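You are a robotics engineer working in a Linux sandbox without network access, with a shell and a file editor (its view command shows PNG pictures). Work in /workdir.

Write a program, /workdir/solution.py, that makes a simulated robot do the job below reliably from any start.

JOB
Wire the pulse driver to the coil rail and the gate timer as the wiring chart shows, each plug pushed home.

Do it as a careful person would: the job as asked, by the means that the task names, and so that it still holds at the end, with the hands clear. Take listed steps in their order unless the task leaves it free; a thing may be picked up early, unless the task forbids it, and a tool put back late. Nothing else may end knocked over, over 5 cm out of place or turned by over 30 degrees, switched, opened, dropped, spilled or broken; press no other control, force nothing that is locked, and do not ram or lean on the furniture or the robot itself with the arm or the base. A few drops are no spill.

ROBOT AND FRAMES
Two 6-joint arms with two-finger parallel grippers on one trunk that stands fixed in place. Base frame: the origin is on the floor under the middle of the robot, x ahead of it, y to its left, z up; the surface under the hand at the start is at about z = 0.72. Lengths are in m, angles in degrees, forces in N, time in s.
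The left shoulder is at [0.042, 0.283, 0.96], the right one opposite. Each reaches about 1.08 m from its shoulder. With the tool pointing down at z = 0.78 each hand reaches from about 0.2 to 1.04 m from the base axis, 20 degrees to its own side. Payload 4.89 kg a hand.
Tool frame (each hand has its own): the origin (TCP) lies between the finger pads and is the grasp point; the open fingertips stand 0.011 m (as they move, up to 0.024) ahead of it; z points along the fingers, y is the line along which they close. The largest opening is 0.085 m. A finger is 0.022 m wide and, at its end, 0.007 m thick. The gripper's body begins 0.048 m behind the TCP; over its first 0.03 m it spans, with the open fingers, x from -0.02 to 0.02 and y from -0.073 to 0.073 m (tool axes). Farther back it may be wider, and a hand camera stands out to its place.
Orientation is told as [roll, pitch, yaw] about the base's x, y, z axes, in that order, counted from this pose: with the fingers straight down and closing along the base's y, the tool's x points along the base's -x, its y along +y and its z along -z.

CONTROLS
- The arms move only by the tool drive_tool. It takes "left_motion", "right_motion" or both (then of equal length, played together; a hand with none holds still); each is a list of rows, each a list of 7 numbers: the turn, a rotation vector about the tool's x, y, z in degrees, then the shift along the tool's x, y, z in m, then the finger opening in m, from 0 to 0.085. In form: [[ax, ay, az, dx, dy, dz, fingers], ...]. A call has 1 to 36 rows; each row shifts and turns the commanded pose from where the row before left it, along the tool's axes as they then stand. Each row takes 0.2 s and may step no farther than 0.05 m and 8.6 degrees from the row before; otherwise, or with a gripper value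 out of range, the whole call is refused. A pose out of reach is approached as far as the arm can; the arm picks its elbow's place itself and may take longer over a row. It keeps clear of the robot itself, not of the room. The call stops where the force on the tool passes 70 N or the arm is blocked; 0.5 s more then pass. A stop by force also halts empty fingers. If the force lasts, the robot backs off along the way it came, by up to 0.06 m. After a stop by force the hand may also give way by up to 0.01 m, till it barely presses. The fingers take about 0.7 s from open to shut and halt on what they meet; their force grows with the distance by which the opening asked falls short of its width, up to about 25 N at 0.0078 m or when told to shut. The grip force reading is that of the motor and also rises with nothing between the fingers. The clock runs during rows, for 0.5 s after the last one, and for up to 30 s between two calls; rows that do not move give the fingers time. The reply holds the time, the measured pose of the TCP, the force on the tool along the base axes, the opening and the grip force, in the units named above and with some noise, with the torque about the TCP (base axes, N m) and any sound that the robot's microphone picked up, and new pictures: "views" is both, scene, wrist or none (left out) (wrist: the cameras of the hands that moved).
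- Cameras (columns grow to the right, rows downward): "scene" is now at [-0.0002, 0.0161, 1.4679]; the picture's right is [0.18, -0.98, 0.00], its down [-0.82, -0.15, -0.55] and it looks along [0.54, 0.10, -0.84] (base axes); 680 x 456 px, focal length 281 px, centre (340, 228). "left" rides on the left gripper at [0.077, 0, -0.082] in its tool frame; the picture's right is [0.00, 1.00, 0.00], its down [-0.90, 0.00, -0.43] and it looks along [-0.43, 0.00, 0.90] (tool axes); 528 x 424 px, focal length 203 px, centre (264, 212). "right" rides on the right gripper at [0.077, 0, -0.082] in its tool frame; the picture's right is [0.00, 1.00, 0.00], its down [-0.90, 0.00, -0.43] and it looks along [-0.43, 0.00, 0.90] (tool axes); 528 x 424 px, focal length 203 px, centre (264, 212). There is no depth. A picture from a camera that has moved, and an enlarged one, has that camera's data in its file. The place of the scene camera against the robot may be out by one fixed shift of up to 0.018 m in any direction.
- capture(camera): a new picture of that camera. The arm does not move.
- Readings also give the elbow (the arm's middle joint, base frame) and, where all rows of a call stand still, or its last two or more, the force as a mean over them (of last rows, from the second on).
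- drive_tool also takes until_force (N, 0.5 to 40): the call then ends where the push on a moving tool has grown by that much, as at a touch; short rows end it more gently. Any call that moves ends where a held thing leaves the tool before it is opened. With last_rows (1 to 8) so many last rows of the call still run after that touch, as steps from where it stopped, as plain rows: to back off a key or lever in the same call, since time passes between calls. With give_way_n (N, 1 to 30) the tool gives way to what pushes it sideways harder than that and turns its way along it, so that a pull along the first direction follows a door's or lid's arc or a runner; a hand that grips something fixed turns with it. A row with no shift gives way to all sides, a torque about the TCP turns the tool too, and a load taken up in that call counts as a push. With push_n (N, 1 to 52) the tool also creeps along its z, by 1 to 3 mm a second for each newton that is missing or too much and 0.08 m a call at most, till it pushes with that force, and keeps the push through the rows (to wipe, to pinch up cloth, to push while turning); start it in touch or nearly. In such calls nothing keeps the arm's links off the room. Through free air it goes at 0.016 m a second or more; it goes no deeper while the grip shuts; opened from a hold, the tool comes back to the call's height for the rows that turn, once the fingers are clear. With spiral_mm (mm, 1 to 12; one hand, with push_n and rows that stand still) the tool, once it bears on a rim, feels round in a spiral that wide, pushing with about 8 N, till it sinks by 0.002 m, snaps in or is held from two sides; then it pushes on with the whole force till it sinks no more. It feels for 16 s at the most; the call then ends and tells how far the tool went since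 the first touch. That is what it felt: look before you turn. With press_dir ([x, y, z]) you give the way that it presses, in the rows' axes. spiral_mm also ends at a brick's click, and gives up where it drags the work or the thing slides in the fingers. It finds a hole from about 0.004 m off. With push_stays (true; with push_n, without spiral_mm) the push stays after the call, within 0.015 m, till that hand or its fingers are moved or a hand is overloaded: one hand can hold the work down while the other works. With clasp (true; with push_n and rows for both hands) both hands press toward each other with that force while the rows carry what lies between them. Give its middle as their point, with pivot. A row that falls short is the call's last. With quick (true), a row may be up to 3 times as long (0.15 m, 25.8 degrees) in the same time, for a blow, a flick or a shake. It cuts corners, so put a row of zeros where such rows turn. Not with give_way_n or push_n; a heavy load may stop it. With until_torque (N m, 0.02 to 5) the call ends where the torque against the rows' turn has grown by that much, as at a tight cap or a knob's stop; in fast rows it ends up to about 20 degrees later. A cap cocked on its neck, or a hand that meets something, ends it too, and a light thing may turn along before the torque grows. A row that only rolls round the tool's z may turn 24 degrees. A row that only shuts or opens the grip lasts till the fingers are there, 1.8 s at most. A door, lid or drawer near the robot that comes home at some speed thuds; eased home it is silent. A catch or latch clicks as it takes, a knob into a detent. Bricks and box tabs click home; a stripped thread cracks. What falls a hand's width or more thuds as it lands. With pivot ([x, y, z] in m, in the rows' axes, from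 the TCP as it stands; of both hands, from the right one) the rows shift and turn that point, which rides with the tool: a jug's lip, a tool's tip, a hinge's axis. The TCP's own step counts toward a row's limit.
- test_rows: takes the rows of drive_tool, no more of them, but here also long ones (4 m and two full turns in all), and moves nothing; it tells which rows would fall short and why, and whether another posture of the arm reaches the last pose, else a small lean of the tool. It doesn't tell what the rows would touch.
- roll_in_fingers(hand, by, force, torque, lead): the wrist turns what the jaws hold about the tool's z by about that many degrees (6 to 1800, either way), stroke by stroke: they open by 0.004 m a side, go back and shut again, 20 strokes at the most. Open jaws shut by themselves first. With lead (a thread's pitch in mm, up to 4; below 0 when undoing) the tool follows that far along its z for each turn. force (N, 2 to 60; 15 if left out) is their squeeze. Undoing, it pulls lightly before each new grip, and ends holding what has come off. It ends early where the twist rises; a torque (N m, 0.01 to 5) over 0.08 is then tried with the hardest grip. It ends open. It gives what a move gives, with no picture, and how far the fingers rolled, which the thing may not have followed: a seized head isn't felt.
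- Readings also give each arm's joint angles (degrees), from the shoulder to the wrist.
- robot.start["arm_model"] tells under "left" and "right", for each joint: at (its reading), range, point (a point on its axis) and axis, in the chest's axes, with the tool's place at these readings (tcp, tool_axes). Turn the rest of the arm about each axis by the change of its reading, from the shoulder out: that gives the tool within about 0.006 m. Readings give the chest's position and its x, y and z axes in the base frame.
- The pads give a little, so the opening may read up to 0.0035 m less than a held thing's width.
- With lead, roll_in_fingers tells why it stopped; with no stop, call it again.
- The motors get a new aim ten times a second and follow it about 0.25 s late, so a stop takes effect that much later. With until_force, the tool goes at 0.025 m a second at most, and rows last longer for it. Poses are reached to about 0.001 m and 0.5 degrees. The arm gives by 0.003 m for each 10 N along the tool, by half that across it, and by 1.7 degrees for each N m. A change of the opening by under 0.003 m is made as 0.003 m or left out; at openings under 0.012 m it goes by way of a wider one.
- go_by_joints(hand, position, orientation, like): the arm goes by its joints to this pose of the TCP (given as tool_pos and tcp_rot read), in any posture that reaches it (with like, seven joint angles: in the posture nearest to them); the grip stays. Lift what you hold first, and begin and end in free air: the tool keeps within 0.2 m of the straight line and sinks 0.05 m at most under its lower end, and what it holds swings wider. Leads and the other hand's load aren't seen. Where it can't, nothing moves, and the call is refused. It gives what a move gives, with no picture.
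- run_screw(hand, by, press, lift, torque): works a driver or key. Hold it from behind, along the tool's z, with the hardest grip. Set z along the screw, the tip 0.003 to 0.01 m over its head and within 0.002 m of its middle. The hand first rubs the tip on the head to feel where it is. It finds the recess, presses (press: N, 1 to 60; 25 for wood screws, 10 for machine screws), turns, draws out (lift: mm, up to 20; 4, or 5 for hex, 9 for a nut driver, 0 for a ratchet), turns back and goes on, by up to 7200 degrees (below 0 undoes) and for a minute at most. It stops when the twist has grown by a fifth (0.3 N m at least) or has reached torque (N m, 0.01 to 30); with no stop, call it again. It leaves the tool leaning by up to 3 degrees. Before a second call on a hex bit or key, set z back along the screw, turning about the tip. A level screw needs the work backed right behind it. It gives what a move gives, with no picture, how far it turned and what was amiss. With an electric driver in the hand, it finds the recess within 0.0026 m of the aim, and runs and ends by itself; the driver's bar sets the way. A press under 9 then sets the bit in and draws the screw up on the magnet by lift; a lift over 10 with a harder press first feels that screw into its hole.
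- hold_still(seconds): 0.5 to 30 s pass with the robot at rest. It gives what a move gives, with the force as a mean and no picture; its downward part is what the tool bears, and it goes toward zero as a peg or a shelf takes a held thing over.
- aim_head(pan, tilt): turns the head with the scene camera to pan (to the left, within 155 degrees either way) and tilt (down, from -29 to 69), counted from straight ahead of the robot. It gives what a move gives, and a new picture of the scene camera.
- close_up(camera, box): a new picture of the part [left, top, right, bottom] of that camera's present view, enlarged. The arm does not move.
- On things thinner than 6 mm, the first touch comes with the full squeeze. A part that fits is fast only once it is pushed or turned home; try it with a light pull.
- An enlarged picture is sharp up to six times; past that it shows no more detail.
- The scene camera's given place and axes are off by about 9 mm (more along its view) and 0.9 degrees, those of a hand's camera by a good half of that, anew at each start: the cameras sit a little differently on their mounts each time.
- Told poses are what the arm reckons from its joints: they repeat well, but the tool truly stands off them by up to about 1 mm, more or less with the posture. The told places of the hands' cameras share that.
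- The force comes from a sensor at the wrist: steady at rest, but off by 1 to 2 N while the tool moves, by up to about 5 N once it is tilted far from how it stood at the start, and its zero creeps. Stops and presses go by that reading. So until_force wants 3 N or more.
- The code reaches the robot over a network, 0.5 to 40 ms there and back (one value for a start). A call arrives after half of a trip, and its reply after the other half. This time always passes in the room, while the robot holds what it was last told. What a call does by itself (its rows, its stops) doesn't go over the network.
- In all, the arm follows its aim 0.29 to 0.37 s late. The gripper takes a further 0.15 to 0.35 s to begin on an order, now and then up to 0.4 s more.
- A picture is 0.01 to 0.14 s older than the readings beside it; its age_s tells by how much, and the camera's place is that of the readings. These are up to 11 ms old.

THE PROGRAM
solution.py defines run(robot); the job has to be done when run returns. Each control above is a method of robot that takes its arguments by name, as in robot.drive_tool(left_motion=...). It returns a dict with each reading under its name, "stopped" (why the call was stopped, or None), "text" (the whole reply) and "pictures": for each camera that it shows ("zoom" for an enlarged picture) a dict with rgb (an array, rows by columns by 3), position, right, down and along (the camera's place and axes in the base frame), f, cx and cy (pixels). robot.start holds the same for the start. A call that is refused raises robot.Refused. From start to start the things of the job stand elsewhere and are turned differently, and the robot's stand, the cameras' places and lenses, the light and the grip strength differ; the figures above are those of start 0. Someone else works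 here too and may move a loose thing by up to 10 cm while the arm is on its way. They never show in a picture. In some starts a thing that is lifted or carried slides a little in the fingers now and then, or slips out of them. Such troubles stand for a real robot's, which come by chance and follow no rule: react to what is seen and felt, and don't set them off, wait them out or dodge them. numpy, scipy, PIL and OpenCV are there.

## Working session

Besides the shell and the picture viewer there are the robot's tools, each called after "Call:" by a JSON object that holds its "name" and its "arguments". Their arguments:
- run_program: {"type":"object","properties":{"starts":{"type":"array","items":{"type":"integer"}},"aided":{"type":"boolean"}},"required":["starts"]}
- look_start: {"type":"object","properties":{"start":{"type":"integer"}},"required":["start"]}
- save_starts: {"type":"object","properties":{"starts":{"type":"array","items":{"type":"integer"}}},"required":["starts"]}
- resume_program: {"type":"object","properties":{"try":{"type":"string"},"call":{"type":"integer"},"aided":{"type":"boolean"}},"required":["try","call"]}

Start 0 reads:
time_s: 0.0
left_tool_pos: [0.5122, 0.2256, 1.0946]
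left_tcp_rot: [0.1, 0.1, -0.3]
left_force: [0.0, 0.0, 0.0]
left_moment: [0.0, 0.0, 0.0]
left_width: 0.0851
left_finger_force: 0.1
left_joint angles: [7.5, -2.0, 0.0, 99.0, 96.9, 90.1, 7.3]
left_elbow: [0.0449, 0.4149, 1.3851]
right_tool_pos: [0.6264, -0.1559, 1.0621]
right_tcp_rot: [0.0, 0.0, 0.0]
right_force: [0.0, 0.0, 0.0]
right_moment: [0.0, 0.0, 0.0]
right_width: 0.0851
right_finger_force: 0.0
right_joint angles: [12.6, 16.9, 0.0, 82.3, 99.2, 90.0, 12.6]
right_elbow: [0.1788, -0.3862, 1.367]
chest position: [-0.0001, 0.0, 0.9598]
chest axes: [[1.0, 0.0, 0.0], [0.0, 1.0, 0.0], [0.0, 0.0, 1.0]]
head pan, tilt: [10.6, 56.6]
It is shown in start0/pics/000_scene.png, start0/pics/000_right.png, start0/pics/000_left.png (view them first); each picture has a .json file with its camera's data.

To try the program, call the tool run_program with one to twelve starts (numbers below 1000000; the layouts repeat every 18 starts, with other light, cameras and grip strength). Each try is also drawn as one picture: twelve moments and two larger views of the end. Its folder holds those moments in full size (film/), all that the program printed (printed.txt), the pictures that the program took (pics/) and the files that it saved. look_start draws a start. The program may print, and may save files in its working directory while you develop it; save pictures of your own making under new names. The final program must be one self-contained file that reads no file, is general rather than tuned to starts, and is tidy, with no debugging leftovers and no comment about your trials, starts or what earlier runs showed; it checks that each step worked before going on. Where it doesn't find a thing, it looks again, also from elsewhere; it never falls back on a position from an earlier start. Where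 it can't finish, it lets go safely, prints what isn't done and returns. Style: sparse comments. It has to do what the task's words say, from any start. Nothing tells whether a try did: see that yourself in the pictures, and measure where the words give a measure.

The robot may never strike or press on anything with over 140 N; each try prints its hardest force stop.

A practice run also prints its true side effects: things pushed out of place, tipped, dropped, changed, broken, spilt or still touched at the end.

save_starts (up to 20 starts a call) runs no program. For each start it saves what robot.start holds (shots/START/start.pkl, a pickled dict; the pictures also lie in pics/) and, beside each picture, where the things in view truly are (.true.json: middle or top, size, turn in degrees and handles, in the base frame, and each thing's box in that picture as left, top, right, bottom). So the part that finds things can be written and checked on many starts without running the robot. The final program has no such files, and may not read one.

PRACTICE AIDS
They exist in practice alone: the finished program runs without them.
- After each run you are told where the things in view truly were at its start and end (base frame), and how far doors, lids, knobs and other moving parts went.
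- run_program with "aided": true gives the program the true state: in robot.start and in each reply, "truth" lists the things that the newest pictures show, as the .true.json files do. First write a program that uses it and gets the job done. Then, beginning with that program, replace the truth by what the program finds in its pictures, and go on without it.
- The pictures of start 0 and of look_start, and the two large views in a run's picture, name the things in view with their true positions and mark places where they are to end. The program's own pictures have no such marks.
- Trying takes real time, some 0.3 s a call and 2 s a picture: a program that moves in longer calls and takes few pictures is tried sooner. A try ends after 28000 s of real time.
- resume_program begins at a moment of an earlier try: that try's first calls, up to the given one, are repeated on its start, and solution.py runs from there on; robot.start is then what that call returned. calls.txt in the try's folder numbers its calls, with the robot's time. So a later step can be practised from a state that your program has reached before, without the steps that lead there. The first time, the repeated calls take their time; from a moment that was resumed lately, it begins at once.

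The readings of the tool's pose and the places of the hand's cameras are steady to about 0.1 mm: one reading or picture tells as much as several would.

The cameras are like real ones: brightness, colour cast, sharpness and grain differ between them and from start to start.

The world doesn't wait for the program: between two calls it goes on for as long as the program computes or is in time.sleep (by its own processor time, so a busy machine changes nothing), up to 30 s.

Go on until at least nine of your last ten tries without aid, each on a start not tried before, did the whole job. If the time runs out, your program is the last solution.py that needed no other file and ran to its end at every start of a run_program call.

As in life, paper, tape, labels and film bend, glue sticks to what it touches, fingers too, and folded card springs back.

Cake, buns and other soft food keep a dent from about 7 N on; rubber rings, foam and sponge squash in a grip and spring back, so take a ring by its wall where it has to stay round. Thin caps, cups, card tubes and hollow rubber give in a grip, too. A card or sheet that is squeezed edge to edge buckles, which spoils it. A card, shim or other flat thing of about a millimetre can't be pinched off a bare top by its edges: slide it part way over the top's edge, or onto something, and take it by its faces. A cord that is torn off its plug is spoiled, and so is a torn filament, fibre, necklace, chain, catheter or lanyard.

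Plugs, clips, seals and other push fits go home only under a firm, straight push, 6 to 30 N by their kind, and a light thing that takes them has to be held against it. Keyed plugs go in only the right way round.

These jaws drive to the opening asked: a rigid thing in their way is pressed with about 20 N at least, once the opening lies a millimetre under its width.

```bash
cd /workdir; ls -laR . | head -50; cat start0/pics/*.json; nproc; free -g; python3 -c "import cv2, scipy, numpy; print(cv2.__version__, scipy.__version__, numpy.__version__)"; pip list 2>/dev/null
```

```text
.:
total 16
drwxr-xr-x  4 agent agent 4096 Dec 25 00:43 .
drwxr-xr-x 22 root  root  4096 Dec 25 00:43 ..
drwxr-xr-x  2 agent agent 4096 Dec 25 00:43 pics
drwxr-xr-x  3 agent agent 4096 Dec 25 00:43 start0

./pics:
total 8
drwxr-xr-x 2 agent agent 4096 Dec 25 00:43 .
drwxr-xr-x 4 agent agent 4096 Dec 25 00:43 ..

./start0:
total 12
drwxr-xr-x 3 agent agent 4096 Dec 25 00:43 .
drwxr-xr-x 4 agent agent 4096 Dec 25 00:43 ..
drwxr-xr-x 2 agent agent 4096 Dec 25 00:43 pics

./start0/pics:
total 1164
drwxr-xr-x 2 agent agent   4096 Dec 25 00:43 .
drwxr-xr-x 3 agent agent   4096 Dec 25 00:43 ..
-rw-r--r-- 1 agent agent    195 Jan  1  1970 000_left.json
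-rw-r--r-- 1 agent agent 393014 Jan  1  1970 000_left.png
-rw-r--r-- 1 agent agent    196 Jan  1  1970 000_right.json
-rw-r--r-- 1 agent agent 316163 Jan  1  1970 000_right.png
-rw-r--r-- 1 agent agent    199 Jan  1  1970 000_scene.json
-rw-r--r-- 1 agent agent 457472 Jan  1  1970 000_scene.png
{"position": [0.4348, 0.2255, 1.1764], "right": [0.0048, 1.0, 0.0028], "down": [0.9041, -0.0056, 0.4273], "along": [0.4273, 0.0004, -0.9042], "f": 202.9, "cx": 264.0, "cy": 212.0, "age_s": 0.103}{"position": [0.5489, -0.1557, 1.1442], "right": [-0.0003, 1.0, 0.0005], "down": [0.9031, 0.0001, 0.4295], "along": [0.4295, 0.0005, -0.9031], "f": 202.9, "cx": 264.0, "cy": 212.0, "age_s": 0.108}{"position": [-0.0002, 0.0161, 1.4679], "right": [0.1848, -0.9828, 0.0], "down": [-0.8208, -0.1543, -0.5499], "along": [0.5404, 0.1016, -0.8352], "f": 281.0, "cx": 340.0, "cy": 228.0, "age_s": 0.105}2
               total        used        free      shared  buff/cache   available
Mem:               3           0           3           0           0           3
Swap:              0           0           0
4.12.0 1.16.1 2.3.5
```

View /workdir/start0/pics/000_scene.png

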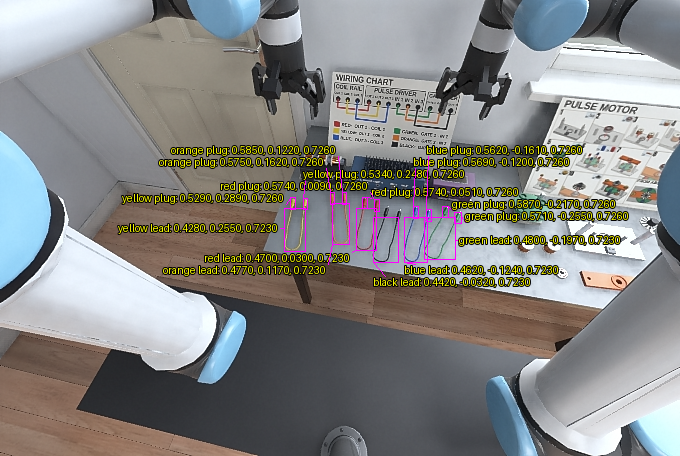

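View /workdir/start0/pics/000_right.png

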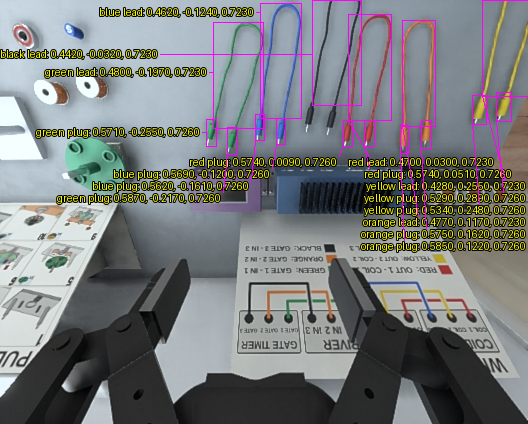

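View /workdir/start0/pics/000_left.png

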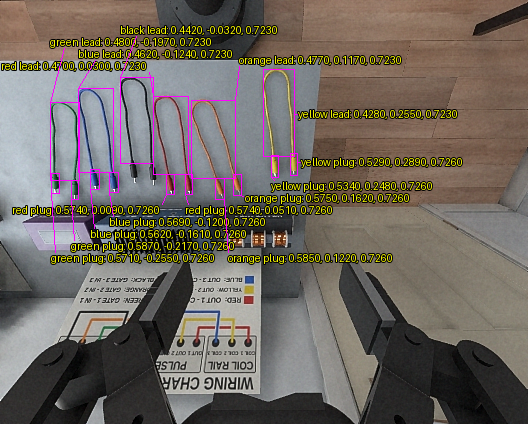

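Call:
{"name": "save_starts", "arguments": {"starts": [0,1,2,3,4,5,6,7,8,9,10,11,12,13,14,15,16,17]}}

```text
shots/0: start.pkl, pics/000_scene.true.json, pics/000_right.true.json, pics/000_left.true.json
shots/1: start.pkl, pics/000_scene.true.json, pics/000_right.true.json, pics/000_left.true.json
shots/2: start.pkl, pics/000_scene.true.json, pics/000_right.true.json, pics/000_left.true.json
shots/3: start.pkl, pics/000_scene.true.json, pics/000_right.true.json, pics/000_left.true.json
shots/4: start.pkl, pics/000_scene.true.json, pics/000_right.true.json, pics/000_left.true.json
shots/5: start.pkl, pics/000_scene.true.json, pics/000_right.true.json, pics/000_left.true.json
shots/6: start.pkl, pics/000_scene.true.json, pics/000_right.true.json, pics/000_left.true.json
shots/7: start.pkl, pics/000_scene.true.json, pics/000_right.true.json, pics/000_left.true.json
shots/8: start.pkl, pics/000_scene.true.json, pics/000_right.true.json, pics/000_left.true.json
shots/9: start.pkl, pics/000_scene.true.json, pics/000_right.true.json, pics/000_left.true.json
shots/10: start.pkl, pics/000_scene.true.json, pics/000_right.true.json, pics/000_left.true.json
shots/11: start.pkl, pics/000_scene.true.json, pics/000_right.true.json, pics/000_left.true.json
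shots/12: start.pkl, pics/000_scene.true.json, pics/000_right.true.json, pics/000_left.true.json
shots/13: start.pkl, pics/000_scene.true.json, pics/000_right.true.json, pics/000_left.true.json
shots/14: start.pkl, pics/000_scene.true.json, pics/000_right.true.json, pics/000_left.true.json
shots/15: start.pkl, pics/000_scene.true.json, pics/000_right.true.json, pics/000_left.true.json
shots/16: start.pkl, pics/000_scene.true.json, pics/000_right.true.json, pics/000_left.true.json
shots/17: start.pkl, pics/000_scene.true.json, pics/000_right.true.json, pics/000_left.true.json
```

```bash
cd /workdir; ls -R shots/0; cat shots/0/pics/000_scene.true.json; echo; python3 -c "
import pickle
d=pickle.load(open('shots/0/start.pkl','rb'))
for k,v in d.items():
    if k=='pictures':
        for c,p in v.items(): print(c,{a:(b.shape if a=='rgb' else b) for a,b in p.items()})
    else: print(k,repr(v))
"
```

```text
shots/0:
pics
start.pkl

shots/0/pics:
000_left.json
000_left.png
000_left.true.json
000_right.json
000_right.png
000_right.true.json
000_scene.json
000_scene.png
000_scene.true.json
{"time_s": 0.0, "things": [{"name": "red lead", "centre": [0.47, 0.03, 0.723], "corners": [[0.403, 0.045, 0.722], [0.406, 0.014, 0.722], [0.552, 0.009, 0.726], [0.552, 0.051, 0.726]], "top_z": 0.727, "box": [356, 208, 376, 250]}, {"name": "red plug", "centre": [0.574, 0.051, 0.726], "size": [0.012, 0.012, 0.048], "yaw": -90.0, "tilt": 90, "foot_top_z": [0.72, 0.732], "box": [362, 197, 367, 208]}, {"name": "red plug", "centre": [0.574, 0.009, 0.726], "size": [0.012, 0.012, 0.048], "yaw": -90.0, "tilt": 90, "foot_top_z": [0.72, 0.732], "box": [374, 199, 379, 211]}, {"name": "yellow lead", "centre": [0.428, 0.255, 0.723], "corners": [[0.36, 0.261, 0.722], [0.366, 0.229, 0.722], [0.512, 0.245,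 0.726], [0.507, 0.287, 0.726]], "top_z": 0.727, "box": [284, 208, 305, 251]}, {"name": "yellow plug", "centre": [0.529, 0.289, 0.726], "size": [0.012, 0.012, 0.048], "yaw": -83.0, "tilt": 90, "foot_top_z": [0.72, 0.732], "box": [290, 197, 295, 209]}, {"name": "yellow plug", "centre": [0.534, 0.248, 0.726], "size": [0.012, 0.012, 0.048], "yaw": -83.0, "tilt": 90, "foot_top_z": [0.72, 0.732], "box": [303, 198, 307, 209]}, {"name": "blue lead", "centre": [0.462, -0.124, 0.723], "corners": [[0.391, -0.13, 0.722], [0.541, -0.158, 0.726], [0.547, -0.116, 0.726], [0.394, -0.1, 0.722]], "top_z": 0.727, "box": [404, 217, 427, 262]}, {"name": "blue plug", "centre": [0.569, -0.12, 0.726], "size": [0.012, 0.012, 0.048], "yaw": -99.0, "tilt": 90, "foot_top_z": [0.72, 0.732], "box": [413, 206, 418, 218]}, {"name": "blue plug", "centre": [0.562, -0.161, 0.726], "size": [0.012, 0.012, 0.048], "yaw": -99.0, "tilt": 90, "foot_top_z": [0.72, 0.732], "box": [426, 209, 431, 221]}, {"name": "green lead", "centre": [0.48, -0.197, 0.723], "corners": [[0.411, -0.191, 0.722], [0.549, -0.247, 0.726], [0.564, -0.208, 0.726], [0.422, -0.157, 0.722]], "top_z": 0.727, "box": [424, 217, 455, 259]}, {"name": "green plug", "centre": [0.587, -0.217, 0.726], "size": [0.012, 0.012, 0.052], "yaw": -112.0, "tilt": 90, "foot_top_z": [0.72, 0.732], "box": [442, 206, 448, 217]}, {"name": "green plug", "centre": [0.571, -0.255, 0.726], "size": [0.012, 0.012, 0.052], "yaw": -112.0, "tilt": 90, "foot_top_z": [0.72, 0.732], "box": [454, 212, 461, 223]}, {"name": "orange lead", "centre": [0.477, 0.117, 0.723], "corners": [[0.408, 0.115, 0.722], [0.418, 0.084, 0.722], [0.562, 0.116, 0.726], [0.552, 0.157, 0.726]], "top_z": 0.727, "box": [332, 203, 349, 244]}, {"name": "orange plug", "centre": [0.575, 0.162, 0.726], "size":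 [0.012, 0.012, 0.052], "yaw": -76.0, "tilt": 90, "foot_top_z": [0.72, 0.732], "box": [330, 192, 334, 204]}, {"name": "orange plug", "centre": [0.585, 0.122, 0.726], "size": [0.012, 0.012, 0.052], "yaw": -76.0, "tilt": 90, "foot_top_z": [0.72, 0.732], "box": [342, 192, 346, 204]}, {"name": "black lead", "centre": [0.442, -0.032, 0.723], "corners": [[0.374, -0.043, 0.722], [0.521, -0.064, 0.726], [0.527, -0.022, 0.726], [0.377, -0.007, 0.722]], "top_z": 0.727, "box": [373, 217, 398, 262]}]}
stopped None
text 'time_s: 0.0\nleft_tool_pos: [0.5122, 0.2256, 1.0946]\nleft_tcp_rot: [0.1, 0.1, -0.3]\nleft_force: [0.0, 0.0, 0.0]\nleft_moment: [0.0, 0.0, 0.0]\nleft_width: 0.0851\nleft_finger_force: 0.1\nleft_joint angles: [7.5, -2.0, 0.0, 99.0, 96.9, 90.1, 7.3]\nleft_elbow: [0.0449, 0.4149, 1.3851]\nright_tool_pos: [0.6264, -0.1559, 1.0621]\nright_tcp_rot: [0.0, 0.0, 0.0]\nright_force: [0.0, 0.0, 0.0]\nright_moment: [0.0, 0.0, 0.0]\nright_width: 0.0851\nright_finger_force: 0.0\nright_joint angles: [12.6, 16.9, 0.0, 82.3, 99.2, 90.0, 12.6]\nright_elbow: [0.1788, -0.3862, 1.367]\nchest position: [-0.0001, 0.0, 0.9598]\nchest axes: [[1.0, 0.0, 0.0], [0.0, 1.0, 0.0], [0.0, 0.0, 1.0]]\nhead pan, tilt: [10.6, 56.6]'
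time_s 0.0
left_tool_pos [0.5122, 0.2256, 1.0946]
left_tcp_rot [0.1, 0.1, -0.3]
left_force [0.0, 0.0, 0.0]
left_moment [0.0, 0.0, 0.0]
left_width 0.0851
left_finger_force 0.1
left_joint angles [7.5, -2.0, 0.0, 99.0, 96.9, 90.1, 7.3]
left_elbow [0.0449, 0.4149, 1.3851]
right_tool_pos [0.6264, -0.1559, 1.0621]
right_tcp_rot [0.0, 0.0, 0.0]
right_force [0.0, 0.0, 0.0]
right_moment [0.0, 0.0, 0.0]
right_width 0.0851
right_finger_force 0.0
right_joint angles [12.6, 16.9, 0.0, 82.3, 99.2, 90.0, 12.6]
right_elbow [0.1788, -0.3862, 1.367]
chest position [-0.0001, 0.0, 0.9598]
chest axes [[1.0, 0.0, 0.0], [0.0, 1.0, 0.0], [0.0, 0.0, 1.0]]
head pan, tilt [10.6, 56.6]
scene {'position': array([-2.0000e-04,  1.6100e-02,  1.4679e+00]), 'right': array([ 0.1848, -0.9828,  0.    ]), 'down': array([-0.8208, -0.1543, -0.5499]), 'along': array([ 0.5404,  0.1016, -0.8352]), 'f': 281.0, 'cx': 340.0, 'cy': 228.0, 'age_s': 0.105, 'rgb': (456, 680, 3)}
right {'position': array([ 0.5489, -0.1557,  1.1442]), 'right': array([-3.e-04,  1.e+00,  5.e-04]), 'down': array([9.031e-01, 1.000e-04, 4.295e-01]), 'along': array([ 4.295e-01,  5.000e-04, -9.031e-01]), 'f': 202.9, 'cx': 264.0, 'cy': 212.0, 'age_s': 0.108, 'rgb': (424, 528, 3)}
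left {'position': array([0.4348, 0.2255, 1.1764]), 'right': array([0.0048, 1.    , 0.0028]), 'down': array([ 0.9041, -0.0056,  0.4273]), 'along': array([ 4.273e-01,  4.000e-04, -9.042e-01]), 'f': 202.9, 'cx': 264.0, 'cy': 212.0, 'age_s': 0.103, 'rgb': (424, 528, 3)}
arm_model {'left': {'at': [7.53, -1.96, 0.0, 98.99, 96.88, 90.13, 7.27], 'range': [[-170.0, 170.0], [-95.0, 112.0], [0.0, 0.0], [2.0, 164.0], [-66.0, 273.0], [-170.0, 170.0], [-175.0, 175.0]], 'point': [[0.06, 0.42, 0.0], [0.0419, 0.2832, 0.0], [0.0419, 0.2832, 0.0], [0.0447, 0.415, 0.4248], [0.4304, 0.364, 0.3768], [0.4137, 0.2381, 0.3768], [0.5126, 0.2252, 0.2765]], 'axis': [[0.0, 0.0, -1.0], [0.1311, 0.9914, 0.0], [0.0, 0.0, 0.0], [0.1311, 0.9914, 0.0], [-0.1311, -0.9914, 0.0], [0.9914, -0.1311, -0.0026], [0.0022, -0.0025, 1.0]], 'slides': [False, False, False, False, False, False, False], 'tcp': [0.5123, 0.2256, 0.1345], 'tool_axes': [[-1.0, 0.0045, 0.0023], [0.0045, 1.0, 0.0025], [-0.0022, 0.0025, -1.0]]}, 'right': {'at': [12.6, 16.86, 0.0, 82.33, 99.21, 90.0, 12.58], 'range': [[-170.0, 170.0], [-95.0, 112.0], [0.0, 0.0], [2.0, 164.0], [-66.0, 273.0], [-170.0, 170.0], [-175.0, 175.0]], 'point': [[0.06, -0.42, 0.0], [0.0299, -0.2853, 0.0], [0.0299, -0.2853, 0.0], [0.1788, -0.3863, 0.4067], [0.5564, -0.3019, 0.3441], [0.5287, -0.1779, 0.3441], [0.6263, -0.1561, 0.2442]], 'axis': [[0.0, 0.0, 1.0], [-0.2181, 0.9759, 0.0], [0.0, 0.0, 0.0], [-0.2181, 0.9759, 0.0], [0.2181, -0.9759, 0.0], [-0.9759, -0.2181, -0.0003], [0.0003, 0.0, -1.0]], 'slides': [False, False, False, False, False, False, False], 'tcp': [0.6264, -0.1561, 0.1021], 'tool_axes': [[-1.0, -0.0003, -0.0003], [-0.0003, 1.0, 0.0], [0.0003, 0.0, -1.0]]}}
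```

```bash
cd /workdir; mkdir -p v; cat > mont.py <<'E'
import cv2,sys,numpy as np
def mont(ims,cols,out=None):
    h=max(i.shape[0] for i in ims); w=max(i.shape[1] for i in ims)
    rows=(len(ims)+cols-1)//cols
    M=np.zeros((rows*h,cols*w,3),np.uint8)
    for k,i in enumerate(ims):
        if i.ndim==2: i=cv2.cvtColor(i,cv2.COLOR_GRAY2BGR)
        M[k//cols*h:k//cols*h+i.shape[0],k%cols*w:k%cols*w+i.shape[1]]=i
    if out: cv2.imwrite(out,M)
    return M
E
python3 -c "
from mont import *
ims=[cv2.imread(f'shots/{s}/pics/000_scene.png') for s in range(18)]
mont(ims[:9],3,'v/a.png');mont(ims[9:],3,'v/b.png')
cv2.imwrite('v/c.png',cv2.resize(ims[0][50:300,250:560],None,fx=4,fy=4,interpolation=cv2.INTER_CUBIC))
"
```

```text
(no output)
```

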